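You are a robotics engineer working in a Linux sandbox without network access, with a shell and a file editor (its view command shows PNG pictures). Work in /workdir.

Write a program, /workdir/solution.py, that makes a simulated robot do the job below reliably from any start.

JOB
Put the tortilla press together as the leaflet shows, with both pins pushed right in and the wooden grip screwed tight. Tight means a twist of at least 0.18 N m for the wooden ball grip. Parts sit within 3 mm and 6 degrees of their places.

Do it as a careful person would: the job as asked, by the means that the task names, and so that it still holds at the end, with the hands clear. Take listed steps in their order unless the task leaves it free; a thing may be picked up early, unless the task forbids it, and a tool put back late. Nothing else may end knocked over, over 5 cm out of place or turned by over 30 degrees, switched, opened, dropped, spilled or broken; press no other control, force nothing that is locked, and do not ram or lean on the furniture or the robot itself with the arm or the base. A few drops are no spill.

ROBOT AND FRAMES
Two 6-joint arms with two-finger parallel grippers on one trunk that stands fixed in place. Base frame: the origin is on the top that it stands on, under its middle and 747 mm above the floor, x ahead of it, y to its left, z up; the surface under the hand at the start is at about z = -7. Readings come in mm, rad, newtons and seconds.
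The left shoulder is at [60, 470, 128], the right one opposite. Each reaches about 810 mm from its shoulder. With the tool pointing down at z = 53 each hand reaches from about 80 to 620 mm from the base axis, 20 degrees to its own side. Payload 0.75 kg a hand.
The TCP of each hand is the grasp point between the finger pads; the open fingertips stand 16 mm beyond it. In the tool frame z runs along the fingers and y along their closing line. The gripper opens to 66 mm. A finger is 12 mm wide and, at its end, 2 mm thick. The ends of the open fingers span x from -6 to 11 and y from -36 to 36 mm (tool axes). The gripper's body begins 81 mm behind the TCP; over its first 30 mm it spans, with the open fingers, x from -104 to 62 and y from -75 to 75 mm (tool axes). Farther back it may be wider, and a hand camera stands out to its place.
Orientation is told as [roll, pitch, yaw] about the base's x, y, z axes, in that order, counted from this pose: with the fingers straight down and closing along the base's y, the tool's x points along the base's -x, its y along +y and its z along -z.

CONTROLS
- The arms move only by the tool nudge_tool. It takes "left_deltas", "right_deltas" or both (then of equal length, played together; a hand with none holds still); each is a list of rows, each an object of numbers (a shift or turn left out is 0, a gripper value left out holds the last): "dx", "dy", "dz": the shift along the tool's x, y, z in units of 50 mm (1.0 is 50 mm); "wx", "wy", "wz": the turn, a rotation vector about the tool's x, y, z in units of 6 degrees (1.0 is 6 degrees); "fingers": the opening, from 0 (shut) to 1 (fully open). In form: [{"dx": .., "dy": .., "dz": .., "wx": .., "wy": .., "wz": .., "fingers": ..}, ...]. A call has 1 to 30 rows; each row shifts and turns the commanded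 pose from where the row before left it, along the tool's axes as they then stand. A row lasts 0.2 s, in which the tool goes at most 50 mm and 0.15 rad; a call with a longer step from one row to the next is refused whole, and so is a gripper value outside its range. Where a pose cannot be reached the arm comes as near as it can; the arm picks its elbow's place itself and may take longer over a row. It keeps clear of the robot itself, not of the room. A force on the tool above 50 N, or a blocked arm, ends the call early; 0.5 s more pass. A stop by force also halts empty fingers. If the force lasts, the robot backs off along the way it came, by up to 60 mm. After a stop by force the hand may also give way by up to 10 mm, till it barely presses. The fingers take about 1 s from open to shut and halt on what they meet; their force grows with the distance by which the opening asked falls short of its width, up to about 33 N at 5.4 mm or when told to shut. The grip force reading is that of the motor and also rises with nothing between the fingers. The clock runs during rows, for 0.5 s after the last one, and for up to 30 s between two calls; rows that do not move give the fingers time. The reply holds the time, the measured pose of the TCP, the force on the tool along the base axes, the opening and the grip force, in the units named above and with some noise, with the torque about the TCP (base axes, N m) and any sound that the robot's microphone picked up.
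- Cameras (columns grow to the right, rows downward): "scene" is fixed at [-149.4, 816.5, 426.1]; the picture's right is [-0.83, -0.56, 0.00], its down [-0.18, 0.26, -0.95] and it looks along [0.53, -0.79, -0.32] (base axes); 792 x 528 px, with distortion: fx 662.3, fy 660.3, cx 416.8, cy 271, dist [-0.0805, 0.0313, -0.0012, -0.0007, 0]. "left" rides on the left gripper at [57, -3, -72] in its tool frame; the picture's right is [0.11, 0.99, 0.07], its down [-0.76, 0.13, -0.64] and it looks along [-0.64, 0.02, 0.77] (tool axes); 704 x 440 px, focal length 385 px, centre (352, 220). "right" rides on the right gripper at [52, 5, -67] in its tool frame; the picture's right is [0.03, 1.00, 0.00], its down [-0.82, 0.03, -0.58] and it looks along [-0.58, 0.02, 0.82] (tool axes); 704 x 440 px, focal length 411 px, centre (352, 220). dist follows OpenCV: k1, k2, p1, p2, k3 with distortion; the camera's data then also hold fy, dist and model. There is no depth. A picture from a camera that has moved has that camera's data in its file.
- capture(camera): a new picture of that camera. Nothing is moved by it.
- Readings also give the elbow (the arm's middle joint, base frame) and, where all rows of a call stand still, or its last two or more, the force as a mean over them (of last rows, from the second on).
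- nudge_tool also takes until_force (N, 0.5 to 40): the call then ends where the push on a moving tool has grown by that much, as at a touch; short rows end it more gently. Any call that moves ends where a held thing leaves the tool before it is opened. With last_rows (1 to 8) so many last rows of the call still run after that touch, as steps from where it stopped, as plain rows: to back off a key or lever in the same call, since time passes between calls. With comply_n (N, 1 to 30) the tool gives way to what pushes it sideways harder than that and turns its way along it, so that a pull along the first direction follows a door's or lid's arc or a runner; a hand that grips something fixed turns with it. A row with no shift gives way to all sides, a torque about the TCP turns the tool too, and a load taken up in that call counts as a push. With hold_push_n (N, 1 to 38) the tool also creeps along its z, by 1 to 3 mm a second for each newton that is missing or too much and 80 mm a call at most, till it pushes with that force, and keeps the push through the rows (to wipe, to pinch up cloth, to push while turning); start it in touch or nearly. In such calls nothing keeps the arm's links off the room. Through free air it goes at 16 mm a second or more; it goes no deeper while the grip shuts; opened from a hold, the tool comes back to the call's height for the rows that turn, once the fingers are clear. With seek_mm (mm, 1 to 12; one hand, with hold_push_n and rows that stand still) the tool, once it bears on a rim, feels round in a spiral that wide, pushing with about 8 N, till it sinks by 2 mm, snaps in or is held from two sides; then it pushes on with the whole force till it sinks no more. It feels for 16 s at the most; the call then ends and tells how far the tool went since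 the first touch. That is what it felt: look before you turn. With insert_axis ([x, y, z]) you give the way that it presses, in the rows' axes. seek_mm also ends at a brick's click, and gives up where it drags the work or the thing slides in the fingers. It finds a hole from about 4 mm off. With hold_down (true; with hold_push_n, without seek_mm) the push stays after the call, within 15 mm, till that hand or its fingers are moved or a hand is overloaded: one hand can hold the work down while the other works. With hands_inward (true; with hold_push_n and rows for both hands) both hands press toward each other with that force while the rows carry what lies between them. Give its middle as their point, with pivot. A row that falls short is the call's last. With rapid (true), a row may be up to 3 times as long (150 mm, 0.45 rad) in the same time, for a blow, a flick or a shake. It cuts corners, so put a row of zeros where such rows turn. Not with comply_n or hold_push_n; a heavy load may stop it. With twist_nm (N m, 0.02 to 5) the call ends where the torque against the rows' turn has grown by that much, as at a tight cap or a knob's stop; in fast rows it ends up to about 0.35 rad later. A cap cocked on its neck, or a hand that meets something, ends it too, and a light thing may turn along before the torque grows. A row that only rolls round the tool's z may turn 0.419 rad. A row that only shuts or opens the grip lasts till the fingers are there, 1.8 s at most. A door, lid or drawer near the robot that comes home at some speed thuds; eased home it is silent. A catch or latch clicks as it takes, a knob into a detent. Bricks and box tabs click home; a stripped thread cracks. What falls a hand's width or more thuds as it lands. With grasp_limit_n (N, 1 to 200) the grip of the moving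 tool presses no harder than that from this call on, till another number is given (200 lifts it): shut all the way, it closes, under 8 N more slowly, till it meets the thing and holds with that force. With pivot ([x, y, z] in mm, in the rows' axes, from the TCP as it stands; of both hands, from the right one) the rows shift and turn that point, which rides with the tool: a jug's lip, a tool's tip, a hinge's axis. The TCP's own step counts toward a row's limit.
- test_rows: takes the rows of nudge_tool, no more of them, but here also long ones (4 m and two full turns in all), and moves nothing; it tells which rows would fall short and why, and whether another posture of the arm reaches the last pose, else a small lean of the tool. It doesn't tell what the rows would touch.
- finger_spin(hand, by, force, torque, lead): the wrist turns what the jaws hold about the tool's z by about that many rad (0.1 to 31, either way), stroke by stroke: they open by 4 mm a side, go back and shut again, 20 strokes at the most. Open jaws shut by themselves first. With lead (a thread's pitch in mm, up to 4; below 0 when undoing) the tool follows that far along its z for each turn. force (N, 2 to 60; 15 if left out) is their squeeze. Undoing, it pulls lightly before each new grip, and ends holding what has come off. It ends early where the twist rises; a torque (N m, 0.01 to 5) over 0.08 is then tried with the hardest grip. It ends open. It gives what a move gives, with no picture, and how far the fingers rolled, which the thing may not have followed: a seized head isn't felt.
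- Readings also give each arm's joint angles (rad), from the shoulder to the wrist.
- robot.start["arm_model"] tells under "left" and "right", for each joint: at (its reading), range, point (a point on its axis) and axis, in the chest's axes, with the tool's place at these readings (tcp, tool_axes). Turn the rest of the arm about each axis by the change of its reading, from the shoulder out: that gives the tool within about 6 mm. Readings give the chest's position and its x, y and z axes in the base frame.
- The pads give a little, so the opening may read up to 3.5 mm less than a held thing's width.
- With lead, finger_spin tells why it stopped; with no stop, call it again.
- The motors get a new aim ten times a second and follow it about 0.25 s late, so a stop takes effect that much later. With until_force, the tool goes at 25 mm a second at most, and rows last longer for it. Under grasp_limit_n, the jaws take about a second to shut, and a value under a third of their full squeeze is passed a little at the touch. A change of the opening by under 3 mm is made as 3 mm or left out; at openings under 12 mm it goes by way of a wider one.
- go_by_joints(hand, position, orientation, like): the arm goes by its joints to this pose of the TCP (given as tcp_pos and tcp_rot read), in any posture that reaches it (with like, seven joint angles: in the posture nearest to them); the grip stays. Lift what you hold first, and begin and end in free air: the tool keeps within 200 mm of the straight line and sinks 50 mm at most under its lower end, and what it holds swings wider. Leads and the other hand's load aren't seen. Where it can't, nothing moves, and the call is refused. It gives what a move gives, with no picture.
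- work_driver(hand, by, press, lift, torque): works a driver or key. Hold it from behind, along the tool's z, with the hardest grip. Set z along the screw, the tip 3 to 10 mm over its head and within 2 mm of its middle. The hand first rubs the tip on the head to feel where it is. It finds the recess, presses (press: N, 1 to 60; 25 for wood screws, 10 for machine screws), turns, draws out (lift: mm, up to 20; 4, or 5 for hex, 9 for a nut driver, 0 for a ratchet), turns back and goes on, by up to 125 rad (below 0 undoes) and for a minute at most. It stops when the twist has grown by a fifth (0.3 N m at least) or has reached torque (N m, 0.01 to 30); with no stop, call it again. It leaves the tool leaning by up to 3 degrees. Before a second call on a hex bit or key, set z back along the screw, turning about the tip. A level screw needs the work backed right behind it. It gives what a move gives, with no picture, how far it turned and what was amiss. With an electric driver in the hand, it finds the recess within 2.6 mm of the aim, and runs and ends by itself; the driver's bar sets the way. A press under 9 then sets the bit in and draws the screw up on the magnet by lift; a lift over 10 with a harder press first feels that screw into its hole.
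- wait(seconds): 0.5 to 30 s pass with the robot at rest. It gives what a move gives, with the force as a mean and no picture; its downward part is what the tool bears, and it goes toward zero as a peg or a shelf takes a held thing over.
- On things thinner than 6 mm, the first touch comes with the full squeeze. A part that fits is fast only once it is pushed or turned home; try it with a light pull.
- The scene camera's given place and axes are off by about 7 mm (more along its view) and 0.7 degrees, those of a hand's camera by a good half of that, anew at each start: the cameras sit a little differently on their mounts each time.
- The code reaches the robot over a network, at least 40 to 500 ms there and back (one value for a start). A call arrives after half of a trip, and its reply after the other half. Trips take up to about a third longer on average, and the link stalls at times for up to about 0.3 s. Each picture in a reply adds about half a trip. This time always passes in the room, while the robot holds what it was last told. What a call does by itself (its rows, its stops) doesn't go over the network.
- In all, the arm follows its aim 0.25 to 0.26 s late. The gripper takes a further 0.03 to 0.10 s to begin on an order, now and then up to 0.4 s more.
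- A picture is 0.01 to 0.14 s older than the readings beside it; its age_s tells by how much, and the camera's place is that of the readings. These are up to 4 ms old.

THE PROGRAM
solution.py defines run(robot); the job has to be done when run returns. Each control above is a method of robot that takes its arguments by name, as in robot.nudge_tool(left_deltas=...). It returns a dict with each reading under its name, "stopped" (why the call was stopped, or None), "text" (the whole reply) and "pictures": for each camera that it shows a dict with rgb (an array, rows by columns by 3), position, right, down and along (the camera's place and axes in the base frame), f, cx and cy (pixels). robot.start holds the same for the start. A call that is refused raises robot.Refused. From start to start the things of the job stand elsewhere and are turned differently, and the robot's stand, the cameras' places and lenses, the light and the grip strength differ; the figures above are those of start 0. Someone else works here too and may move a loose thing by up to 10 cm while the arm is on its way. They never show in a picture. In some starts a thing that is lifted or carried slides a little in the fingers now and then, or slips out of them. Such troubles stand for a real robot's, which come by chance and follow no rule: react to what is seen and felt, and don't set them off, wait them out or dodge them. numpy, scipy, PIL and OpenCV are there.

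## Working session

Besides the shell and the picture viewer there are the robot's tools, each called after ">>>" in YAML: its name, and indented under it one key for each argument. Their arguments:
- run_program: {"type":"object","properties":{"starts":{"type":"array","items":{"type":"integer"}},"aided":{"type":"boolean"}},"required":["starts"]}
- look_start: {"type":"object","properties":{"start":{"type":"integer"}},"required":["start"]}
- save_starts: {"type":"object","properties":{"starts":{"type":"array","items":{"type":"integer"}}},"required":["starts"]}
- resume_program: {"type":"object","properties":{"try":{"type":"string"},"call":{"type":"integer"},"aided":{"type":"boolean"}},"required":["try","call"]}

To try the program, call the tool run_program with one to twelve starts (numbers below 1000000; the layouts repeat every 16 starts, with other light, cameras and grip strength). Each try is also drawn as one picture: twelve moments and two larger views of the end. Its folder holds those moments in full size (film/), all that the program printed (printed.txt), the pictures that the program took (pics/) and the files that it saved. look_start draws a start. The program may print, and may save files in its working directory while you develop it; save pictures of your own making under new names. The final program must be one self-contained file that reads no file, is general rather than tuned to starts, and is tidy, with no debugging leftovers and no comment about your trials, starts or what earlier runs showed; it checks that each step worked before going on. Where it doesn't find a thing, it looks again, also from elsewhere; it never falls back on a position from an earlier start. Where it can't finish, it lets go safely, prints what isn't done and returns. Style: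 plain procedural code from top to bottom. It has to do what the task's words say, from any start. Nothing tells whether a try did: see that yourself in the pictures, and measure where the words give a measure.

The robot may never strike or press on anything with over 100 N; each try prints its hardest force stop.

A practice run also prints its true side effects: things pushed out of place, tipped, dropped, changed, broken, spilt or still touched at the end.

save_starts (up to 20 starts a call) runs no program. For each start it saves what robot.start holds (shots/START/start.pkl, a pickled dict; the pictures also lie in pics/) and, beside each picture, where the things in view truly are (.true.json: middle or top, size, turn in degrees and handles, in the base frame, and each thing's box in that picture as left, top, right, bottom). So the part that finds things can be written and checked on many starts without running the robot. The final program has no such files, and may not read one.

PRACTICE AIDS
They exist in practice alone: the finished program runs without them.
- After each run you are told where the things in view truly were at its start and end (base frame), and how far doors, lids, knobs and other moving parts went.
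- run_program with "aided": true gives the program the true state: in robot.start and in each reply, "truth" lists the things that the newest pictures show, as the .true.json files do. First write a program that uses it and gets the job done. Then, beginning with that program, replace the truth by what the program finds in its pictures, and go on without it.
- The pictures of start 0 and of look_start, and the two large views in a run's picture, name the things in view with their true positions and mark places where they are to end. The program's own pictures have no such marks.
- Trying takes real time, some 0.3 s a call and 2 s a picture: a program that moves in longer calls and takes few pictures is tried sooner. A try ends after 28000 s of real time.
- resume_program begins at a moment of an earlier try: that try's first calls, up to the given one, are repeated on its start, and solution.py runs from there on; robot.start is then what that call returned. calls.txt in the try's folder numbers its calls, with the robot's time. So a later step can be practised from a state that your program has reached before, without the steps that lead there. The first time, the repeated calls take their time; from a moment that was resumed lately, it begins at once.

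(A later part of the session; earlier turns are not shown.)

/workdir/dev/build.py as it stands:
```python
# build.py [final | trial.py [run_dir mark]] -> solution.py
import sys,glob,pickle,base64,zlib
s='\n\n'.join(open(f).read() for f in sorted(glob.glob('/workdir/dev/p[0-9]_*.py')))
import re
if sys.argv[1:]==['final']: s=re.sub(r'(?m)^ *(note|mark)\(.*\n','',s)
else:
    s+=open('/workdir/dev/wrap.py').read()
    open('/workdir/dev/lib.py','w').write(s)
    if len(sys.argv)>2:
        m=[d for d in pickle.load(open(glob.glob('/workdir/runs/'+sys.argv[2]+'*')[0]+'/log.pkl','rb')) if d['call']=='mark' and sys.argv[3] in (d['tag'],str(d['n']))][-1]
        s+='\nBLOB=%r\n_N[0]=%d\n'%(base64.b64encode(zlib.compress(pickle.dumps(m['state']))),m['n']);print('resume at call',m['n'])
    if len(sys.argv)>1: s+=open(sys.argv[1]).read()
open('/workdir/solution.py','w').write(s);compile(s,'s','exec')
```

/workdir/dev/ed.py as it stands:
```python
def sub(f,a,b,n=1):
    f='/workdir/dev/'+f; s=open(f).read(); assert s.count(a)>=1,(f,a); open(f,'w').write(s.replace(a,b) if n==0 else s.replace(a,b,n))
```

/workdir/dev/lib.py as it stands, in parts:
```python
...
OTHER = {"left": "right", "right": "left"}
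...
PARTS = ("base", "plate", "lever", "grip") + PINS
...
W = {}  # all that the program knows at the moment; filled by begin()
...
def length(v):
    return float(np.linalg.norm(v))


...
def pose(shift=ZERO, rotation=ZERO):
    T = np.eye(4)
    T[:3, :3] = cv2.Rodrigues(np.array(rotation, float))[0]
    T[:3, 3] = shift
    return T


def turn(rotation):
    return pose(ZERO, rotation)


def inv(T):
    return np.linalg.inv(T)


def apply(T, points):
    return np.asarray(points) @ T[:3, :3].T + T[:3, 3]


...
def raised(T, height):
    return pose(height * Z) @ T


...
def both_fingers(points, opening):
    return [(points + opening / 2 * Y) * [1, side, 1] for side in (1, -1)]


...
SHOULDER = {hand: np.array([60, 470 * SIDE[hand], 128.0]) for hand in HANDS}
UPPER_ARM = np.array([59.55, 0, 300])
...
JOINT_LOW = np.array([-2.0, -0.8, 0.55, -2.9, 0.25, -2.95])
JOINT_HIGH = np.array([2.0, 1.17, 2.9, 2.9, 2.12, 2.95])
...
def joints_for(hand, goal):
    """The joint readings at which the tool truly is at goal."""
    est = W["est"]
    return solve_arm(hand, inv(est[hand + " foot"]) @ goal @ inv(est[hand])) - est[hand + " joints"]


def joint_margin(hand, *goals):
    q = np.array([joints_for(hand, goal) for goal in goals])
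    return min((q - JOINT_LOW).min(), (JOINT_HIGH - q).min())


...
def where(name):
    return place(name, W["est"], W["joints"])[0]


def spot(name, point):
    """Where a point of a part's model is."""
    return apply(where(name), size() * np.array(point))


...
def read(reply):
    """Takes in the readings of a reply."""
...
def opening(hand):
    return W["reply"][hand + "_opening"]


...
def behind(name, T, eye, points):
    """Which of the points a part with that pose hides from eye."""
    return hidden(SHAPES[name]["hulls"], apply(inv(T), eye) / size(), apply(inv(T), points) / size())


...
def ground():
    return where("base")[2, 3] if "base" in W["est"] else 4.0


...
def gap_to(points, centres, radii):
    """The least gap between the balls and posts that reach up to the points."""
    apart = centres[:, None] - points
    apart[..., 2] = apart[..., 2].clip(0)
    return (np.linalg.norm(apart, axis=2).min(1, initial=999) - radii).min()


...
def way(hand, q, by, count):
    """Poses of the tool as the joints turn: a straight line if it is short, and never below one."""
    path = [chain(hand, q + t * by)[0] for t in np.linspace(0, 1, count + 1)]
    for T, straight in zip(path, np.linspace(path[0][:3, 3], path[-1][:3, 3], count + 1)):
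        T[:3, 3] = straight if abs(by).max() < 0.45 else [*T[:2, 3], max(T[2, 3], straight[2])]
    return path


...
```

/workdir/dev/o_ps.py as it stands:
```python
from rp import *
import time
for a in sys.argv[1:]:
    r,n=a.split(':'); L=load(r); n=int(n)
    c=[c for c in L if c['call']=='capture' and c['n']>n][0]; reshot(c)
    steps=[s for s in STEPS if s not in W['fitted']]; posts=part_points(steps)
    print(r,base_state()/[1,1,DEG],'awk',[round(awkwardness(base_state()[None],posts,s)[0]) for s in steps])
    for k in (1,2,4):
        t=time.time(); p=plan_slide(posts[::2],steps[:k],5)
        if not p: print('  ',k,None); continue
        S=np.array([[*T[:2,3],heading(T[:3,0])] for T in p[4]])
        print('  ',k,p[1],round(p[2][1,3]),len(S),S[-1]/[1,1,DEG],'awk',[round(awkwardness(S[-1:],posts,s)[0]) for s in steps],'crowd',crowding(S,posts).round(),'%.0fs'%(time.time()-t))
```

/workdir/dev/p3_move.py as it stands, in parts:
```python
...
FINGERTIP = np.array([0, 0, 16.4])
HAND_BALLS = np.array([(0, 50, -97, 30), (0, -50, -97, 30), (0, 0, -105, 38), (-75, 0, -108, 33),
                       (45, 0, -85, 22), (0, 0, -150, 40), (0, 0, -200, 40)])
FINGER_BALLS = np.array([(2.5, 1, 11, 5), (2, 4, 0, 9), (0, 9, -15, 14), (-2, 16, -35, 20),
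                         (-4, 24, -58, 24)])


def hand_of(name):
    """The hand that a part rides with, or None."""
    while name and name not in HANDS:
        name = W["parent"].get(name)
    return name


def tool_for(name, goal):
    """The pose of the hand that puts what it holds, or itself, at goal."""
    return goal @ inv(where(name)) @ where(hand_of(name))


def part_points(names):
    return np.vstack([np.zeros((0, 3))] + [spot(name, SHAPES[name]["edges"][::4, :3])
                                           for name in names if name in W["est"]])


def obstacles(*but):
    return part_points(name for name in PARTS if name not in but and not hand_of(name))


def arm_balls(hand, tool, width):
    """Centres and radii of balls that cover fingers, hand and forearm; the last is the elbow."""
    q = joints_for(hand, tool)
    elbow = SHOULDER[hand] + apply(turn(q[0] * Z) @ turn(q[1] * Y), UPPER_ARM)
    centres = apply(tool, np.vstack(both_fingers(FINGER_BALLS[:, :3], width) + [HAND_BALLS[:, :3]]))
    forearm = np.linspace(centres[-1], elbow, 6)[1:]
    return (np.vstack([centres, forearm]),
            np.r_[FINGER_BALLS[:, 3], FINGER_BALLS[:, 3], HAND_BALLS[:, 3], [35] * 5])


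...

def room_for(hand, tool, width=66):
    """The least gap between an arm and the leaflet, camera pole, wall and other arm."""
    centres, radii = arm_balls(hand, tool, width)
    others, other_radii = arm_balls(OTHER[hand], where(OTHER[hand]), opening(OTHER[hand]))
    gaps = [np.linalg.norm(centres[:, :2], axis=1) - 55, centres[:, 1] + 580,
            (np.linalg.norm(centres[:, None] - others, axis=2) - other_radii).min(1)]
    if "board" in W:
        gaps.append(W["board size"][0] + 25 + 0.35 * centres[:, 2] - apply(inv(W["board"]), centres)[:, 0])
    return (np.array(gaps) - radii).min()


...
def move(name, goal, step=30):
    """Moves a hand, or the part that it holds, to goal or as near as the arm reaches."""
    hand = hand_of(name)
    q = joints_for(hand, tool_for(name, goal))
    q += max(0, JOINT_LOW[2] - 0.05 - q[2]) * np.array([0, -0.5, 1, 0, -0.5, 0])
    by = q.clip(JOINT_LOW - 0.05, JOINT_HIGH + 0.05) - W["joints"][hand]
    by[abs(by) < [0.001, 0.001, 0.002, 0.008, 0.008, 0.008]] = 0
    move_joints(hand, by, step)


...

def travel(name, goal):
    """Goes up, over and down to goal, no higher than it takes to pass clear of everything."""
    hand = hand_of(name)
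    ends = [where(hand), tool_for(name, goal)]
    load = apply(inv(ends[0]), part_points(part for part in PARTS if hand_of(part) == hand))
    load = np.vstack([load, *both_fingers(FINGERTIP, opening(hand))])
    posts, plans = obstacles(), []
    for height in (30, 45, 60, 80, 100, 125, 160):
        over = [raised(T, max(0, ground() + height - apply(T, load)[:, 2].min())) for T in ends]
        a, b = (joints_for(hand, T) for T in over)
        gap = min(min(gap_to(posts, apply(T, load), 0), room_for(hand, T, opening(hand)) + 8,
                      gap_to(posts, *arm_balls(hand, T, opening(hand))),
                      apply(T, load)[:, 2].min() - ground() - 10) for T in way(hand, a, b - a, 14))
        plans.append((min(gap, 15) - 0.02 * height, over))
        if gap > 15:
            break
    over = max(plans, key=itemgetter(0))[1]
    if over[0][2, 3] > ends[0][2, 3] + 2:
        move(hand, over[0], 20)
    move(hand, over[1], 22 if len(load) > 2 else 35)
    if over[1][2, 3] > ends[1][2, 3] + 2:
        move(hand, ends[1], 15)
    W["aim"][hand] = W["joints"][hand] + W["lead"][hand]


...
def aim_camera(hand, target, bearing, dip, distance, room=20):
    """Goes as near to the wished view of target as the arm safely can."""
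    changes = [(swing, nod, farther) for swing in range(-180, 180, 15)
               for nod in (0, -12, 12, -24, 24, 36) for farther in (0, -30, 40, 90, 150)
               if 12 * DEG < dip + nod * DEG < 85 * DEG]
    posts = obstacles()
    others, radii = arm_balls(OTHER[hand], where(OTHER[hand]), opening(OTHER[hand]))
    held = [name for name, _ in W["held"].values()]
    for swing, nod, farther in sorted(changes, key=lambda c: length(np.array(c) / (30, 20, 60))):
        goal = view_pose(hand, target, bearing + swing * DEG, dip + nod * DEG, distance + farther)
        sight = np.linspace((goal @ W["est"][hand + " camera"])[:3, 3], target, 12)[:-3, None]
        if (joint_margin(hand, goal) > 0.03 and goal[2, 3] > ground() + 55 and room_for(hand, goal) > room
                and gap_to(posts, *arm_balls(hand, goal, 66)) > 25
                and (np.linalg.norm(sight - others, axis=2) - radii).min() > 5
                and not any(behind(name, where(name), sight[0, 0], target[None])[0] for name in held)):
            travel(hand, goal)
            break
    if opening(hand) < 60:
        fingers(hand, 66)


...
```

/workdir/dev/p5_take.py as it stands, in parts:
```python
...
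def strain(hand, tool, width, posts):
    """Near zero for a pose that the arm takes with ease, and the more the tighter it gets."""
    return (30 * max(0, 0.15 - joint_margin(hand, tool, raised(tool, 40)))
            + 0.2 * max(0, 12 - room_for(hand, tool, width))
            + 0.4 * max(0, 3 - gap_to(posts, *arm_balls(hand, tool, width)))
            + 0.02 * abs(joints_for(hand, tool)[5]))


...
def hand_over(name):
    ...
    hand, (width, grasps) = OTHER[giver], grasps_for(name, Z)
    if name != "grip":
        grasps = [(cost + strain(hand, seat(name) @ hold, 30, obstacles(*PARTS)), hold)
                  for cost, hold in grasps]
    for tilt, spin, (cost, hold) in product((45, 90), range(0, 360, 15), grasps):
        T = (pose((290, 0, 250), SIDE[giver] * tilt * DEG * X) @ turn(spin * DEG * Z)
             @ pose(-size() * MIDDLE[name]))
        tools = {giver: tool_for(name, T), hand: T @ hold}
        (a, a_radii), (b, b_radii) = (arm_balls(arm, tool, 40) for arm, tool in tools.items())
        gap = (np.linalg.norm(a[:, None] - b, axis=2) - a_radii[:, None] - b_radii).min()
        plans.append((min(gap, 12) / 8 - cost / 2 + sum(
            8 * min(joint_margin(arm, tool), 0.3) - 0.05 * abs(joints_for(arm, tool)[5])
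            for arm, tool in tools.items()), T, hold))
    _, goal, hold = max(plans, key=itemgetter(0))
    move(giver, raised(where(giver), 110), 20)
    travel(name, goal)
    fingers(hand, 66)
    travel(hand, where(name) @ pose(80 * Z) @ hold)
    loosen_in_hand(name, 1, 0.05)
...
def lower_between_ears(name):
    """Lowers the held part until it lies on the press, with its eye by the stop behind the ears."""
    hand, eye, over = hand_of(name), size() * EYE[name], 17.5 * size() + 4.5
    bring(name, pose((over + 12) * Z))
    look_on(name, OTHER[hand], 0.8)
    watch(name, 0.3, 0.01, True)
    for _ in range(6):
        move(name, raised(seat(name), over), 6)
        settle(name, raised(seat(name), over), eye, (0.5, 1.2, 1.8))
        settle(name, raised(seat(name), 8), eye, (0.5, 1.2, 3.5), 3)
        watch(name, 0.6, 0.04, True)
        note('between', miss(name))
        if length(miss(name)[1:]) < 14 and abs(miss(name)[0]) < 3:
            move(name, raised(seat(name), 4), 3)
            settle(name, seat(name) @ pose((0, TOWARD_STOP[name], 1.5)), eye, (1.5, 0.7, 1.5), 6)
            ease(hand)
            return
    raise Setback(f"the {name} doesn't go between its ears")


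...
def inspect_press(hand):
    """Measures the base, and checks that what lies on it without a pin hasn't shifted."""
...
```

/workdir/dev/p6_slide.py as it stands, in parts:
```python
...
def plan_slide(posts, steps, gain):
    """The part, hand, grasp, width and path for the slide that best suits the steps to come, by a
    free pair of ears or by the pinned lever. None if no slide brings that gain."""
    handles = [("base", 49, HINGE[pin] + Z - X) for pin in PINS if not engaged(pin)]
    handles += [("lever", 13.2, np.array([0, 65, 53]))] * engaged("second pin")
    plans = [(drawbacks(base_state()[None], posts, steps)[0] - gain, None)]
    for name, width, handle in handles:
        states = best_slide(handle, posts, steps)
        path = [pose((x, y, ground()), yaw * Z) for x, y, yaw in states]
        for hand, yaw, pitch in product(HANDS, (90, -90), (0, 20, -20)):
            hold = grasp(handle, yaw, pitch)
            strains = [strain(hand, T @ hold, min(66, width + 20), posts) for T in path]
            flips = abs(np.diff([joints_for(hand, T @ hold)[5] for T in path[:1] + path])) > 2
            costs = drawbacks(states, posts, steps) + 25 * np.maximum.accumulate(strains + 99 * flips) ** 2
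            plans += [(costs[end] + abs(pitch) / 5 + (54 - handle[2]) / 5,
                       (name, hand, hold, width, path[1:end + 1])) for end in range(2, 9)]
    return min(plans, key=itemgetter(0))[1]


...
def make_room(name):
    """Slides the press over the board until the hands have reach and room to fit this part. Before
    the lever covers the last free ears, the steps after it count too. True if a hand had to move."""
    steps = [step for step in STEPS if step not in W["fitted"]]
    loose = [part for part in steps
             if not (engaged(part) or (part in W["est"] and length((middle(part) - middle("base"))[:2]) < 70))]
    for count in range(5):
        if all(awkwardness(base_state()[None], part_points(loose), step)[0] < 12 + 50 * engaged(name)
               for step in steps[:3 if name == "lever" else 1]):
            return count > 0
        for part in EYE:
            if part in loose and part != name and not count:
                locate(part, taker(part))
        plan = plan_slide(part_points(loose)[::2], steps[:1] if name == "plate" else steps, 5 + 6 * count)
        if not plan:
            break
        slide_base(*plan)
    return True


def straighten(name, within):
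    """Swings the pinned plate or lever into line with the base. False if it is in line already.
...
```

```bash
cd /workdir/dev; cp p[0-9]_*.py ../old/; python3 - <<'E'
from ed import sub
f='p3_move.py'
sub(f,'''                         (-4, 24, -58, 24)])
''','''                         (-4, 24, -58, 24)])
WALL = -580  # the y of the wall beside the right arm
''')
sub(f,'''def arm_balls(hand, tool, width):
    """Centres and radii of balls that cover fingers, hand and forearm; the last is the elbow."""
    q = joints_for(hand, tool)
    elbow = SHOULDER[hand] + apply(turn(q[0] * Z) @ turn(q[1] * Y), UPPER_ARM)
    centres = apply(tool, np.vstack(both_fingers(FINGER_BALLS[:, :3], width) + [HAND_BALLS[:, :3]]))
    forearm = np.linspace(centres[-1], elbow, 6)[1:]
''','''def in_the_way_of(hand):
    return part_points(name for name in PARTS if hand_of(name) != hand)


def elbow(hand, q):
    return SHOULDER[hand] + apply(turn(q[0] * Z) @ turn(q[1] * Y), UPPER_ARM)


def arm_balls(hand, tool, width):
    """Centres and radii of balls that cover fingers, hand and forearm."""
    centres = apply(tool, np.vstack(both_fingers(FINGER_BALLS[:, :3], width) + [HAND_BALLS[:, :3]]))
    forearm = np.linspace(centres[-1], elbow(hand, joints_for(hand, tool)), 6)[1:]
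''')
sub(f,'''def room_for(hand, tool, width=66):
    """The least gap between an arm and the leaflet, camera pole, wall and other arm."""
    centres, radii = arm_balls(hand, tool, width)
    others, other_radii = arm_balls(OTHER[hand], where(OTHER[hand]), opening(OTHER[hand]))
    gaps = [np.linalg.norm(centres[:, :2], axis=1) - 55, centres[:, 1] + 580,
            (np.linalg.norm(centres[:, None] - others, axis=2) - other_radii).min(1)]
    if "board" in W:
        gaps.append(W["board size"][0] + 25 + 0.35 * centres[:, 2] - apply(inv(W["board"]), centres)[:, 0])
    return (np.array(gaps) - radii).min()
''','''def gap_between(centres, radii, others, other_radii):
    return ((np.linalg.norm(centres[:, None] - others, axis=2) - other_radii).min(1) - radii).min()


def gap_to_room(centres, radii):
    """The least gap between the balls and the camera's pole, the wall and the leaflet."""
    gaps = [np.linalg.norm(centres[:, :2], axis=1) - 55, centres[:, 1] - WALL]
    if "board" in W:
        gaps.append(W["board size"][0] + 25 + 0.35 * centres[:, 2] - apply(inv(W["board"]), centres)[:, 0])
    return (np.array(gaps) - radii).min()


def other_arm(hand):
    return arm_balls(OTHER[hand], where(OTHER[hand]), opening(OTHER[hand]))


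def room_for(hand, tool, width=66):
    balls = arm_balls(hand, tool, width)
    return min(gap_to_room(*balls), gap_between(*balls, *other_arm(hand)))
''')
sub(f,'''    by = q.clip(JOINT_LOW - 0.05, JOINT_HIGH + 0.05) - W["joints"][hand]
''','''    while q[1] < -0.2 and elbow(hand, q)[1] < WALL + 35:
        q[1] += 0.01
    by = q.clip(JOINT_LOW - 0.05, JOINT_HIGH + 0.05) - W["joints"][hand]
''')
sub(f,'''def travel(name, goal):
    """Goes up, over and down to goal, no higher than it takes to pass clear of everything."""
    hand = hand_of(name)
    ends = [where(hand), tool_for(name, goal)]
    load = apply(inv(ends[0]), part_points(part for part in PARTS if hand_of(part) == hand))
    load = np.vstack([load, *both_fingers(FINGERTIP, opening(hand))])
    posts, plans = obstacles(), []
    for height in (30, 45, 60, 80, 100, 125, 160):
        over = [raised(T, max(0, ground() + height - apply(T, load)[:, 2].min())) for T in ends]
''','''def route(hand, goal):
    """The least gap on a way up, over and down to goal, and the way's two upper corners.
    It is no higher than it takes to pass clear of everything."""
    ends = where(hand), goal
    load = apply(inv(ends[0]), part_points(part for part in PARTS if hand_of(part) == hand))
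    load = np.vstack([load, *both_fingers(FINGERTIP, opening(hand))])
    posts, plans = in_the_way_of(hand), []
    for height in (30, 45, 60, 80, 100, 125, 160):
        over = [raised(T, max(0, ground() + height - apply(T, load)[:, 2].min())) for T in ends]
''')
sub(f,'''        plans.append((min(gap, 15) - 0.02 * height, over))
        if gap > 15:
            break
    over = max(plans, key=itemgetter(0))[1]
    if over[0][2, 3] > ends[0][2, 3] + 2:
        move(hand, over[0], 20)
    move(hand, over[1], 22 if len(load) > 2 else 35)
    if over[1][2, 3] > ends[1][2, 3] + 2:
        move(hand, ends[1], 15)
''','''        plans.append((min(gap, 15) - 0.02 * height, gap, *over))
        if gap > 15:
            break
    return max(plans, key=itemgetter(0))[1:]


def travel(name, goal):
    hand, goal = hand_of(name), tool_for(name, goal)
    _, up, over = route(hand, goal)
    if up[2, 3] > where(hand)[2, 3] + 2:
        move(hand, up, 20)
    move(hand, over, 22 if hand in W["held"] else 35)
    if over[2, 3] > goal[2, 3] + 2:
        move(hand, goal, 15)
''')
sub(f,'''    posts = obstacles()
    others, radii = arm_balls(OTHER[hand], where(OTHER[hand]), opening(OTHER[hand]))
    held = [name for name, _ in W["held"].values()]
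''','''    posts, held = in_the_way_of(hand), [name for name, _ in W["held"].values()]
    least_gap = min(14, room_for(hand, where(hand), opening(hand)) + 5)
''')
sub(f,'''        sight = np.linspace((goal @ W["est"][hand + " camera"])[:3, 3], target, 12)[:-3, None]
''','''        sight = np.linspace((goal @ W["est"][hand + " camera"])[:3, 3], target, 12)[:-3]
''')
sub(f,'''                and (np.linalg.norm(sight - others, axis=2) - radii).min() > 5
                and not any(behind(name, where(name), sight[0, 0], target[None])[0] for name in held)):
''','''                and gap_between(sight, 0, *other_arm(hand)) > 5
                and not any(behind(name, where(name), sight[0], target[None])[0] for name in held)
                and route(hand, goal)[0] > least_gap):
''')
f='p5_take.py'
sub(f,'''    return (30 * max(0, 0.15 - joint_margin(hand, tool, raised(tool, 40)))
            + 0.2 * max(0, 12 - room_for(hand, tool, width))
''','''    above = raised(tool, 40)
    return (30 * max(0, 0.15 - joint_margin(hand, tool, above))
            + 0.2 * max(0, 12 - room_for(hand, tool, width), 12 - gap_to_room(*arm_balls(hand, above, width)))
''')
sub(f,'''        (a, a_radii), (b, b_radii) = (arm_balls(arm, tool, 40) for arm, tool in tools.items())
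        gap = (np.linalg.norm(a[:, None] - b, axis=2) - a_radii[:, None] - b_radii).min()
''','''        gap = min(gap_between(*arm_balls(giver, tools[giver], 40), *arm_balls(hand, tools[hand], 40)),
                  *(gap_to_room(*arm_balls(arm, tool @ pose(-70 * Z), 40)) + 30 for arm, tool in tools.items()))
''')
f='p6_slide.py'
sub(f,'''steps[:1] if name == "plate" else steps, 5 + 6 * count)''','''steps, 5 + 6 * count)''')
sub(f,'''            plans += [(costs[end] + abs(pitch) / 5 + (54 - handle[2]) / 5,
''','''            stretch = max(0, length(spot("base", handle) - SHOULDER[hand]) - 530)
            plans += [(costs[end] + (abs(pitch) + stretch + 54 - handle[2]) / 5,
''')
sub(f,'''    for _ in range(6):
        inspect_press("right")
        if not (straighten("lever", 6) or straighten("plate", 1.7) or straighten("lever", 1.7)):
''','''    for within in (1.7, 1.7, 1.9, 2.1, 2.3, 2.3):
        inspect_press("right")
        if not (straighten("lever", 6) or straighten("plate", within) or straighten("lever", within)):
''')
E
python3 build.py; python3 o_ps.py 042_start89:40 042_start95:40 045_start124:40 045_start156:40 | grep -v '^   [12]'; grep -c 'handed over' ../runs/04[1-5]*/notes.txt | grep -v ':0'; cat o_flip.py | head -30
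```

```text
042_start89 [280.6 -58.8 -92.7] awk [13, 51, 0, 6, 0]
   4 right -93 8 [ 290.6  -38.8 -117.7] awk [0, 1, 0, 0, 0] crowd [0. 0. 0. 0. 0. 0. 0. 0.] 0s
042_start95 [241.1 -81.1 -61.4] awk [43, 102, 0, 73, 24]
   4 right -91 8 [ 231.1  -31.1 -111.4] awk [0, 0, 0, 0, 52] crowd [0. 0. 0. 0. 0. 0. 0. 0.] 0s
045_start124 [276.3  -1.7   4.6] awk [37, 241, 56, 235, 0]
   4 right -97 7 [240.5  67.2 -91.6] awk [0, 31, 7, 0, 0] crowd [0. 0. 0. 0. 0. 1. 0.] 0s
045_start156 [283.5  -3.    4.6] awk [36, 244, 55, 236, 0]
   4 right -98 7 [240.3  55.9 -87.3] awk [0, 41, 0, 0, 0] crowd [0. 0. 0. 0. 0. 0. 0.] 0s
../runs/041_start78/notes.txt:1
../runs/041_start83/notes.txt:1
../runs/042_start87/notes.txt:1
../runs/042_start94/notes.txt:1
../runs/044_start103/notes.txt:1
../runs/044_start108/notes.txt:1
../runs/045_start110/notes.txt:1
from rp import *
import time,os
for run in sorted(glob.glob('/workdir/runs/0[123]*')):
    run=os.path.basename(run)
    if run<'027': continue
    try: L=load(run)
    except Exception: continue
    C=[d for d in L if d['call']=='capture']
    for a,b,c in zip(C,C[1:],C[2:]):
        if not a['fits'] and not b['fits'] and a['kw']==b['kw'] and ((c['fits'] and c['fits'][0]['name']=='lever') or (run=='030_start44' and a['n']>190 and 'lever' in a['state']['est'] and b['n']-a['n']<4)):
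            shots=[reshot(a),reshot(b)]; t=time.time(); ok=search('lever',shots); T=where('lever')
            tr=[x for x in b.get('truth') or [] if x['name']=='press lever']
            print(run,a['n'],ok,spot('lever',_TC['lever']),T[2,:3].round(1),round(heading(T[:3,0])/DEG),[round(fit(s,'lever')[0],2) for s in shots],round(likeness('lever',shots)),tr and (tr[0]['centre'],tr[0]['yaw'],tr[0]['tilt']),'%.1fs'%(time.time()-t))
```

```bash
cd /workdir/dev; python3 - <<'E'
import glob
s='\n\n'.join(open(f).read() for f in sorted(glob.glob('/workdir/old/p[0-9]_*.py')))+open('wrap.py').read()
open('libold.py','w').write(s)
E
cat > o_cmp.py <<'E'
from rp import *
import libold,time
libold.W=W
class Stop(Exception): pass
def catch(m,f,*a):
    got=[]
    def tv(name,goal): got.append((name,goal,sys._getframe(1).f_locals)); raise Stop
    old=m.travel,m.move,m.fingers; m.travel=tv; m.move=m.fingers=lambda *a,**k:None
    try: getattr(m,f)(*a)
    except Stop: pass
    m.travel,m.move,m.fingers=old
    return got[0] if got else None
if __name__=='__main__':
  for run in sorted(sum([glob.glob('/workdir/runs/%s*'%a) for a in sys.argv[2:]],[])):
    if not os.path.exists(run+'/log.pkl'): continue
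    L=pickle.load(open(run+'/log.pkl','rb')); M=[d for d in L if d['call']=='mark']; out=[]
    for m,nx in zip(M,M[1:]):
        if sys.argv[1]=='h':
            if nx['tag']!='handed over': continue
            name=m['tag'][:-5]; W.update(_cp.deepcopy(m['state'])); W['reply']=[d for d in L if d['call']=='nudge_tool' and d['n']<=m['n']][-1]
            for mod in (libold,lib):
                _,goal,v=catch(mod,'hand_over',name); tools={v['giver']:tool_for(name,goal),v['hand']:goal@v['hold']}
                print(run[-8:],name,'%.2f'%max(p[0] for p in v['plans']),[(a[0],T[:3,2].round(1).tolist(),round(joint_margin(a,T),2),round(gap_to_room(*arm_balls(a,T,40))),round(gap_to_room(*arm_balls(a,T@pose(-70*Z),40)))) for a,T in tools.items()])
            continue
        if not (m['tag'] in('plate held','lever held','grip held','handed over')) or nx['tag']=='handed over': continue
        ds=[d for d in L if d['call']=='capture' and m['n']<d['n']<=nx['n']]
        if len(ds)<4 or not ds[0]['state']['held']: continue
        hand,(name,_)=list(ds[0]['state']['held'].items())[0]; eye=OTHER[hand]
        for d,inward in ((ds[0],-0.3),(ds[2],0.8))[:1+(name!='grip')]:
            if not d['state']['held']: continue
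            W.update(_cp.deepcopy(d['state'])); N=[c for c in L if c['call']=='nudge_tool' and c['n']<d['n']]
            k=d['n']-1
            while eye+'_deltas' in N[-1]['kw'] and N[-1]['n']==k: N.pop(); k-=1
            read(N[-1]); r=[]
            for mod in (libold,lib):
                t=time.time(); g=catch(mod,'look_on',name,eye,inward); r.append(g and (g[2]['swing'],g[2]['nod'],g[2]['farther']))
            out.append(name[0]+('=' if r[0]==r[1] and r[0] else ' %s>%s %.0fs'%(*r,time.time()-t)))
    if out: print(run.split('start')[1],' '.join(out),flush=True)
E
python3 o_cmp.py h 041_start78 041_start83 042_start87 042_start94 044_start103 044_start108 045_start110 | sed 's/np.float64//g'; python3 o_cmp.py v 044 045
```

```text
_start78 grip 6.25 [('l', [0.0, -1.0, 0.0], (0.7), 181, 210), ('r', [0.0, 1.0, -0.0], (0.66), 154, 117)]
_start78 grip 6.25 [('l', [0.0, -1.0, 0.0], (0.7), 181, 210), ('r', [0.0, 1.0, -0.0], (0.66), 154, 117)]
_start83 lever 5.42 [('r', [0.9, -0.0, 0.5], (0.33), 0, -60), ('l', [-0.2, -0.9, 0.4], (0.58), 144, 129)]
_start83 lever 5.29 [('r', [-0.5, 0.6, -0.6], (0.42), 105, 76), ('l', [0.4, -0.4, -0.8], (0.73), 98, 71)]
_start87 grip 6.26 [('l', [0.0, -1.0, 0.1], (0.61), 174, 158), ('r', [0.0, 1.0, -0.0], (0.65), 150, 114)]
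_start87 grip 6.26 [('l', [0.0, -1.0, 0.1], (0.61), 174, 158), ('r', [0.0, 1.0, -0.0], (0.65), 150, 114)]
_start94 grip 6.23 [('l', [0.7, -0.5, -0.5], (0.43), 89, 65), ('r', [0.0, 0.7, -0.7], (0.65), 164, 129)]
_start94 grip 6.23 [('l', [0.7, -0.5, -0.5], (0.43), 89, 65), ('r', [0.0, 0.7, -0.7], (0.65), 164, 129)]
start103 grip 6.26 [('l', [0.0, -1.0, 0.1], (0.64), 169, 151), ('r', [0.0, 1.0, -0.0], (0.66), 147, 111)]
start103 grip 6.26 [('l', [0.0, -1.0, 0.1], (0.64), 169, 151), ('r', [0.0, 1.0, -0.0], (0.66), 147, 111)]
start108 lever 5.75 [('r', [1.0, 0.0, -0.0], (0.47), -16, -72), ('l', [-0.0, -0.3, -1.0], (0.36), 157, 160)]
start108 lever 5.70 [('r', [0.5, 0.6, -0.6], (0.34), 52, 40), ('l', [-0.4, -0.4, -0.8], (0.37), 146, 138)]
start110 grip 6.25 [('l', [0.0, -1.0, 0.0], (0.71), 181, 211), ('r', [0.0, 1.0, -0.0], (0.66), 150, 113)]
start110 grip 6.25 [('l', [0.0, -1.0, 0.0], (0.71), 181, 211), ('r', [0.0, 1.0, -0.0], (0.66), 150, 113)]
100 p= p= l= l= g=
101 p= p (15, 0, 0)>(0, -12, 40) 0s l= l= g=
102 p= p= l= l= g=
103 p= p (15, 0, 0)>(0, -12, 0) 0s l= l= g=
104 p= p= l= l= g=
105 p= p= l= l= g=
107 p (-30, 0, 0)>(-15, -12, 40) 0s p (30, 0, 0)>(30, -12, -30) 0s l= l= g=
108 p= p= l= l None>None 0s g=
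96 p (30, -24, 0)>(15, -12, 90) 0s p (15, 0, 0)>(0, -12, 0) 0s l= l= g=
97 p= p= l= l= g=
98 p= p= l= l= l= l= g=
106 p= p= l= l= g=
109 p (30, -24, 0)>(30, -24, 40) 0s p (0, -12, 0)>(-15, -12, 40) 0s l= l= g=
110 p= p= l= l= g=
111 p= p= l= l= g=
112 p= p= l= l= g=
113 p= p= l= l= g=
114 p= p= l= l= g=
115 p= p= l= l= g=
124 p= p= l= l= g=
140 p= p= p= p= l= l= g=
156 p (-30, -24, 0)>(-30, 0, 90) 0s p (15, 12, 90)>None 1s p (-30, -24, 0)>(-15, -12, 90) 0s p (30, -24, -30)>(45, -12, 90) 0s p (-30, -24, 0)>(-15, 0, 150) 0s p (30, -24, -30)>(45, 0, 150) 0s l= l= g=
```

```bash
cd /workdir/dev; python3 - <<'E'
from ed import sub
sub('o_cmp.py','''r.append(g and (g[2]['swing'],g[2]['nod'],g[2]['farther']))
''','''r.append(g and (g[2]['swing'],g[2]['nod'],g[2]['farther']))
                if mod is libold and g:
                    R=route(eye,g[1]); a,b=(joints_for(eye,T) for T in R[1:]); why='[part %.0f room %.0f route %.0f routeroom %.0f up %.0f]'%(gap_to(in_the_way_of(eye),*arm_balls(eye,g[1],66)),room_for(eye,g[1]),R[0],min(room_for(eye,T) for T in way(eye,a,b-a,14)),R[2][2,3]-g[1][2,3])
''')
sub('o_cmp.py','''' %s>%s %.0fs'%(*r,time.time()-t)''','''' %s>%s %s'%(*r,why)''')
E
python3 o_cmp.py v 044 045 | grep '>'
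```

```text
101 p= p (15, 0, 0)>(0, -12, 40) [part 75 room 30 route -6 routeroom -14 up 43] l= l= g=
103 p= p (15, 0, 0)>(0, -12, 0) [part 78 room 32 route 9 routeroom 1 up 39] l= l= g=
107 p (-30, 0, 0)>(-15, -12, 40) [part 64 room 20 route 5 routeroom -3 up 0] p (30, 0, 0)>(30, -12, -30) [part 65 room 21 route 6 routeroom -2 up 0] l= l= g=
108 p= p= l= l None>None [part 90 room 29 route 41 routeroom 31 up 0] g=
96 p (30, -24, 0)>(15, -12, 90) [part 23 room 26 route 23 routeroom 28 up 0] p (15, 0, 0)>(0, -12, 0) [part 78 room 28 route 6 routeroom -2 up 45] l= l= g=
109 p (30, -24, 0)>(30, -24, 40) [part 14 room 26 route 15 routeroom 31 up 0] p (0, -12, 0)>(-15, -12, 40) [part 51 room 21 route 12 routeroom 4 up 0] l= l= g=
156 p (-30, -24, 0)>(-30, 0, 90) [part 24 room 21 route 7 routeroom -1 up 0] p (15, 12, 90)>None [part 168 room 27 route -6 routeroom -14 up 0] p (-30, -24, 0)>(-15, -12, 90) [part 24 room 20 route 4 routeroom -4 up 0] p (30, -24, -30)>(45, -12, 90) [part 24 room 20 route 9 routeroom 1 up 0] p (-30, -24, 0)>(-15, 0, 150) [part 23 room 20 route 4 routeroom -4 up 0] p (30, -24, -30)>(45, 0, 150) [part 16 room 21 route 20 routeroom 17 up 5] l= l= g=
```

```bash
cd /workdir; python3 dev/build.py
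```

```text
(no output)
```

>>> run_program:
  starts: [117,118,119,120,121,123,125,127,131,132,172,188]
  aided: true

```text
start 117: the program ran to its end; ended at 847 s after 489 calls; force stops 0; side effects: none; picture: runs/046_start117/film.png
truly, at the start (base frame, mm): tortilla press base middle [249.0, -53.0, 37.0], turned -72.0 degrees; press top plate middle [214.0, 124.0, 19.0], turned -81.0 degrees; hinge pin middle [279.0, -339.0, 15.0], turned 5.0 degrees; press lever middle [308.0, -218.0, 25.0], turned 109.0 degrees; hinge pin middle [415.0, -385.0, 15.0], turned 49.0 degrees; wooden ball grip middle [205.0, 316.0, 24.0], turned 22.0 degrees; window sash middle [610.0, 599.0, 572.0], turned to 0.0 degrees (shut 0.0, open 80.0); green drying board middle [255.0, -48.0, 9.0], turned -76.0 degrees
truly, at the end (base frame, mm): tortilla press base middle [202.0, 10.0, 37.0], turned -110.0 degrees; press top plate middle [215.0, 5.0, 38.0], turned -109.0 degrees; hinge pin middle [108.0, 33.0, 59.0], turned -109.0 degrees; press lever middle [207.0, 9.0, 63.0], turned -109.0 degrees; hinge pin middle [288.0, -32.0, 35.0], turned -109.0 degrees; wooden ball grip middle [298.0, -23.0, 82.0], turned -175.0 degrees; green drying board middle [256.0, -48.0, 9.0], turned -76.0 degrees
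truly, parts that move: window sash turns from 0 (shut) to 80 (open) degrees: 0 at the start, 0 to 0 on the way, 0 at the end
The tortilla press is put together.

start 118: the program ran to its end; ended at 806 s after 481 calls; force stops 0; side effects: none; picture: runs/046_start118/film.png
truly, at the start (base frame, mm): tortilla press base middle [321.0, 100.0, 37.0], turned -77.0 degrees; press top plate middle [384.0, 275.0, 18.0], turned -81.0 degrees; hinge pin middle [311.0, -198.0, 25.0], turned 22.0 degrees; press lever middle [369.0, -94.0, 25.0], turned -100.0 degrees; hinge pin middle [428.0, -196.0, 14.0], turned -114.0 degrees; wooden ball grip middle [320.0, 429.0, 23.0], turned -123.0 degrees; green drying board middle [333.0, 80.0, 8.0], turned -89.0 degrees; tortilla press leaflet middle [600.0, 113.0, 128.0], turned -90.0 degrees
truly, at the end (base frame, mm): tortilla press base middle [274.0, 39.0, 37.0], turned -92.0 degrees; press top plate middle [288.0, 37.0, 38.0], turned -92.0 degrees; hinge pin middle [173.0, 32.0, 61.0], turned -92.0 degrees; press lever middle [280.0, 38.0, 64.0], turned -92.0 degrees; hinge pin middle [374.0, 23.0, 35.0], turned -92.0 degrees; wooden ball grip middle [382.0, 34.0, 84.0], turned 26.0 degrees; green drying board middle [333.0, 81.0, 8.0], turned -89.0 degrees; tortilla press leaflet middle [600.0, 113.0, 128.0], turned -90.0 degrees
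The tortilla press is put together.

start 119: the program ran to its end; ended at 860 s after 503 calls; force stops 0; side effects: none; picture: runs/046_start119/film.png
truly, at the start (base frame, mm): tortilla press base middle [314.0, -23.0, 38.0], turned -80.0 degrees; press top plate middle [271.0, 191.0, 17.0], turned -125.0 degrees; hinge pin middle [389.0, -360.0, 13.0], turned 44.0 degrees; press lever middle [408.0, -178.0, 24.0], turned 119.0 degrees; hinge pin middle [467.0, -353.0, 13.0], turned 98.0 degrees; wooden ball grip middle [267.0, 432.0, 13.0], turned 173.0 degrees; flauta box middle [184.0, 417.0, -118.0], turned -21.0 degrees; grey serving board middle [147.0, 331.0, -144.0], turned -23.0 degrees
truly, at the end (base frame, mm): tortilla press base middle [286.0, 22.0, 38.0], turned -112.0 degrees; press top plate middle [300.0, 16.0, 39.0], turned -112.0 degrees; hinge pin middle [380.0, -28.0, 35.0], turned -112.0 degrees; press lever middle [291.0, 20.0, 66.0], turned -112.0 degrees; wooden ball grip middle [390.0, -21.0, 87.0], turned -107.0 degrees; flauta box middle [184.0, 417.0, -118.0], turned -21.0 degrees; grey serving board middle [147.0, 331.0, -144.0], turned -23.0 degrees; green drying board middle [319.0, -27.0, 6.0], turned -77.0 degrees
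The tortilla press is put together.

start 120: the program ran to its end; ended at 1104 s after 640 calls; force stops 0; side effects: none; picture: runs/046_start120/film.png
truly, at the start (base frame, mm): tortilla press base middle [327.0, 37.0, 34.0], turned -104.0 degrees; press top plate middle [355.0, 254.0, 15.0], turned 113.0 degrees; hinge pin middle [262.0, -190.0, 12.0], turned 39.0 degrees; press lever middle [339.0, -144.0, 22.0], turned -96.0 degrees; hinge pin middle [386.0, -318.0, 12.0], turned -153.0 degrees; wooden ball grip middle [410.0, 366.0, 21.0], turned -96.0 degrees; green drying board middle [333.0, 22.0, 6.0], turned -93.0 degrees; tortilla press leaflet middle [602.0, 109.0, 126.0], turned -91.0 degrees
truly, at the end (base frame, mm): tortilla press base middle [284.0, 44.0, 34.0], turned -99.0 degrees; press top plate middle [298.0, 40.0, 35.0], turned -98.0 degrees; hinge pin middle [189.0, 48.0, 56.0], turned -99.0 degrees; press lever middle [290.0, 42.0, 59.0], turned -99.0 degrees; hinge pin middle [378.0, 19.0, 31.0], turned -98.0 degrees; wooden ball grip middle [385.0, 27.0, 79.0], turned 56.0 degrees; green drying board middle [334.0, 23.0, 6.0], turned -93.0 degrees; tortilla press leaflet middle [602.0, 109.0, 126.0], turned -91.0 degrees
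Setback: the plate has slipped from the fingers.
The tortilla press is put together.

start 121: the program ran to its end; ended at 1184 s after 658 calls; force stops 0; side effects: none; picture: runs/046_start121/film.png
truly, at the start (base frame, mm): tortilla press base middle [274.0, -59.0, 40.0], turned -93.0 degrees; press top plate middle [243.0, 132.0, 21.0], turned -118.0 degrees; hinge pin middle [341.0, -281.0, 18.0], turned -8.0 degrees; press lever middle [319.0, -216.0, 28.0], turned 103.0 degrees; hinge pin middle [391.0, -363.0, 18.0], turned 20.0 degrees; wooden ball grip middle [147.0, 276.0, 27.0], turned 23.0 degrees; window sash middle [641.0, 589.0, 574.0], turned to 0.0 degrees (shut 0.0, open 80.0)
truly, at the end (base frame, mm): tortilla press base middle [215.0, 26.0, 40.0], turned -116.0 degrees; press top plate middle [227.0, 20.0, 41.0], turned -116.0 degrees; hinge pin middle [124.0, 59.0, 63.0], turned -115.0 degrees; press lever middle [221.0, 24.0, 66.0], turned -115.0 degrees; hinge pin middle [298.0, -26.0, 38.0], turned -116.0 degrees; wooden ball grip middle [309.0, -18.0, 86.0], turned -125.0 degrees; green drying board middle [276.0, -59.0, 12.0], turned -78.0 degrees
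truly, parts that move: window sash turns from 0 (shut) to 80 (open) degrees: 0 at the start, 0 to 0 on the way, 0 at the end
Setback: the first pin isn't right in.
Setback: the first pin isn't right in.
The tortilla press is put together.

start 123: the program ran to its end; ended at 1096 s after 713 calls; force stops 0; side effects: none; picture: runs/046_start123/film.png
truly, at the start (base frame, mm): tortilla press base middle [288.0, -23.0, 35.0], turned 66.0 degrees; press top plate middle [302.0, 226.0, 15.0], turned 69.0 degrees; hinge pin middle [221.0, -219.0, 12.0], turned -110.0 degrees; press lever middle [244.0, -141.0, 22.0], turned -106.0 degrees; hinge pin middle [299.0, -316.0, 11.0], turned 117.0 degrees; wooden ball grip middle [443.0, 427.0, 12.0], turned 9.0 degrees
truly, at the end (base frame, mm): tortilla press base middle [226.0, 62.0, 35.0], turned -110.0 degrees; press top plate middle [240.0, 56.0, 36.0], turned -110.0 degrees; hinge pin middle [126.0, 87.0, 59.0], turned -110.0 degrees; press lever middle [232.0, 61.0, 63.0], turned -110.0 degrees; hinge pin middle [319.0, 15.0, 32.0], turned -110.0 degrees; wooden ball grip middle [331.0, 25.0, 84.0], turned 48.0 degrees; green drying board middle [269.0, 13.0, 5.0], turned -99.0 degrees; tortilla press leaflet middle [546.0, -30.0, 125.0], turned -102.0 degrees
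Setback: the plate has slipped from the fingers.
Setback: the plate has shifted.
Setback: the fingers have missed the second pin.
The tortilla press is put together.

start 125: the program ran to its end; ended at 1009 s after 657 calls; force stops 0; side effects: none; picture: runs/046_start125/film.png
truly, at the start (base frame, mm): tortilla press base middle [325.0, 74.0, 34.0], turned -82.0 degrees; press top plate middle [335.0, 297.0, 15.0], turned -128.0 degrees; hinge pin middle [322.0, -253.0, 12.0], turned 20.0 degrees; press lever middle [344.0, -106.0, 22.0], turned 85.0 degrees; hinge pin middle [412.0, -283.0, 12.0], turned 66.0 degrees; wooden ball grip middle [393.0, 427.0, 21.0], turned 179.0 degrees; green drying board middle [338.0, 58.0, 6.0], turned -91.0 degrees; tortilla press leaflet middle [609.0, 56.0, 126.0], turned -90.0 degrees
truly, at the end (base frame, mm): tortilla press base middle [301.0, 55.0, 34.0], turned -95.0 degrees; press top plate middle [314.0, 53.0, 35.0], turned -94.0 degrees; press lever middle [306.0, 54.0, 60.0], turned -95.0 degrees; hinge pin middle [204.0, 52.0, 56.0], turned -94.0 degrees; wooden ball grip middle [404.0, 46.0, 79.0], turned -170.0 degrees; green drying board middle [339.0, 59.0, 6.0], turned -91.0 degrees
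Setback: the plate has slipped from the fingers.
The tortilla press is put together.

start 127: the program ran to its end; ended at 783 s after 523 calls; force stops 0; side effects: none; picture: runs/046_start127/film.png
truly, at the start (base frame, mm): tortilla press base middle [248.0, -79.0, 34.0], turned -61.0 degrees; press top plate middle [242.0, 160.0, 15.0], turned 116.0 degrees; hinge pin middle [335.0, -366.0, 12.0], turned -136.0 degrees; press lever middle [289.0, -224.0, 20.0], turned -90.0 degrees; hinge pin middle [420.0, -307.0, 12.0], turned -25.0 degrees; wooden ball grip middle [281.0, 283.0, 21.0], turned -65.0 degrees; window sash middle [653.0, 548.0, 569.0], turned to 0.0 degrees (shut 0.0, open 80.0); window handle middle [537.0, 753.0, 527.0], turned to 0.0 degrees (shut 0.0, open 90.0); green drying board middle [272.0, -77.0, 6.0], turned -80.0 degrees
truly, at the end (base frame, mm): tortilla press base middle [221.0, -19.0, 34.0], turned -92.0 degrees; press top plate middle [234.0, -20.0, 34.0], turned -92.0 degrees; hinge pin middle [127.0, -26.0, 55.0], turned -91.0 degrees; press lever middle [226.0, -19.0, 58.0], turned -92.0 degrees; hinge pin middle [314.0, -32.0, 31.0], turned -92.0 degrees; wooden ball grip middle [321.0, -22.0, 77.0], turned -149.0 degrees; green drying board middle [272.0, -77.0, 6.0], turned -80.0 degrees; tortilla press leaflet middle [539.0, -40.0, 127.0], turned -79.0 degrees
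truly, parts that move: window sash turns from 0 (shut) to 80 (open) degrees: 0 at the start, 0 to 0 on the way, 0 at the end; window handle turns from 0 (shut) to 90 (open) degrees: 0 at the start, 0 to 0 on the way, 0 at the end; brown carton back bottom flap turns from 90 (shut) to 0 (open) degrees: 0 at the start, 0 to 0 on the way, 0 at the end; brown carton right bottom flap turns from 90 (shut) to 0 (open) degrees: -0 at the start, -0 to -0 on the way, -0 at the end; brown carton front bottom flap turns from 90 (shut) to 0 (open) degrees: 0 at the start, 0 to 0 on the way, 0 at the end
The tortilla press is put together.

start 131: the program ran to its end; ended at 1837 s after 1050 calls; force stops 0; side effects: none; picture: runs/046_start131/film.png
truly, at the start (base frame, mm): tortilla press base middle [298.0, 19.0, 40.0], turned -122.0 degrees; press top plate middle [347.0, 230.0, 20.0], turned -166.0 degrees; hinge pin middle [232.0, -181.0, 16.0], turned 133.0 degrees; press lever middle [280.0, -108.0, 25.0], turned -123.0 degrees; hinge pin middle [335.0, -258.0, 16.0], turned -49.0 degrees; wooden ball grip middle [472.0, 235.0, 26.0], turned 23.0 degrees; green drying board middle [305.0, 46.0, 10.0], turned -103.0 degrees; tortilla press leaflet middle [579.0, -2.0, 130.0], turned -106.0 degrees
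truly, at the end (base frame, mm): tortilla press base middle [269.0, -70.0, 40.0], turned -119.0 degrees; press top plate middle [282.0, -77.0, 41.0], turned -119.0 degrees; hinge pin middle [354.0, -130.0, 38.0], turned -118.0 degrees; press lever middle [274.0, -73.0, 68.0], turned -119.0 degrees; hinge pin middle [172.0, -31.0, 64.0], turned -118.0 degrees; wooden ball grip middle [365.0, -124.0, 89.0], turned -62.0 degrees; green drying board middle [340.0, -43.0, 10.0], turned -98.0 degrees
Setback: the second pin doesn't go through its hinge.
Setback: the second pin has slipped from the fingers.
Setback: the second pin can't be made out.
Setback: the first pin isn't right in.
The tortilla press is put together.

start 132: the program ran to its end; ended at 764 s after 468 calls; force stops 0; side effects: none; picture: runs/046_start132/film.png
truly, at the start (base frame, mm): tortilla press base middle [314.0, 49.0, 42.0], turned -98.0 degrees; press top plate middle [385.0, 271.0, 22.0], turned -33.0 degrees; hinge pin middle [312.0, -318.0, 18.0], turned 162.0 degrees; press lever middle [328.0, -120.0, 28.0], turned 93.0 degrees; hinge pin middle [347.0, -277.0, 18.0], turned -155.0 degrees; wooden ball grip middle [425.0, 436.0, 27.0], turned -163.0 degrees; green drying board middle [320.0, 64.0, 11.0], turned -90.0 degrees; tortilla press leaflet middle [593.0, 85.0, 131.0], turned -89.0 degrees
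truly, at the end (base frame, mm): tortilla press base middle [270.0, 45.0, 42.0], turned -94.0 degrees; press top plate middle [285.0, 45.0, 43.0], turned -94.0 degrees; hinge pin middle [374.0, 27.0, 39.0], turned -94.0 degrees; press lever middle [276.0, 45.0, 70.0], turned -94.0 degrees; hinge pin middle [165.0, 41.0, 66.0], turned -94.0 degrees; wooden ball grip middle [382.0, 38.0, 91.0], turned -125.0 degrees; green drying board middle [320.0, 65.0, 11.0], turned -90.0 degrees; tortilla press leaflet middle [593.0, 85.0, 131.0], turned -89.0 degrees
The tortilla press is put together.

start 172: the program ran to its end; ended at 1798 s after 1001 calls; force stops 1, the hardest at 55 N; side effects: none; picture: runs/046_start172/film.png
truly, at the start (base frame, mm): tortilla press base middle [275.0, -2.0, 39.0], turned 5.0 degrees; press top plate middle [355.0, 244.0, 19.0], turned -6.0 degrees; hinge pin middle [288.0, -335.0, 16.0], turned -176.0 degrees; press lever middle [412.0, -130.0, 19.0], turned -8.0 degrees; hinge pin middle [343.0, -271.0, 15.0], turned 23.0 degrees; wooden ball grip middle [293.0, 379.0, 25.0], turned -1.0 degrees
truly, at the end (base frame, mm): tortilla press base middle [257.0, 105.0, 39.0], turned -109.0 degrees; press top plate middle [270.0, 100.0, 40.0], turned -109.0 degrees; hinge pin middle [159.0, 129.0, 62.0], turned -110.0 degrees; press lever middle [262.0, 104.0, 65.0], turned -109.0 degrees; wooden ball grip middle [359.0, 70.0, 86.0], turned 118.0 degrees; green drying board middle [286.0, 43.0, 9.0], turned -97.0 degrees
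Setback: the lever doesn't go between its ears.
Setback: the second pin is no longer where it was.
Setback: the lever has shifted.
Setback: the lever has slipped from the fingers.
Setback: the lever can't be made out.
Setback: the lever can't be made out.
Setback: the lever can't be made out.
The tortilla press is put together.

start 188: the program ran to its end; ended at 1005 s after 660 calls; force stops 0; side effects: none; picture: runs/046_start188/film.png
truly, at the start (base frame, mm): tortilla press base middle [275.0, -2.0, 39.0], turned 5.0 degrees; press top plate middle [355.0, 244.0, 19.0], turned -6.0 degrees; hinge pin middle [288.0, -339.0, 16.0], turned -176.0 degrees; press lever middle [412.0, -130.0, 19.0], turned -8.0 degrees; hinge pin middle [343.0, -273.0, 16.0], turned 23.0 degrees; wooden ball grip middle [293.0, 379.0, 25.0], turned -1.0 degrees
truly, at the end (base frame, mm): tortilla press base middle [256.0, 62.0, 39.0], turned -90.0 degrees; press top plate middle [270.0, 62.0, 40.0], turned -91.0 degrees; hinge pin middle [155.0, 52.0, 62.0], turned -91.0 degrees; press lever middle [262.0, 62.0, 65.0], turned -90.0 degrees; hinge pin middle [356.0, 50.0, 36.0], turned -91.0 degrees; wooden ball grip middle [364.0, 63.0, 86.0], turned 127.0 degrees; green drying board middle [287.0, 34.0, 9.0], turned -96.0 degrees
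The tortilla press is put together.
```

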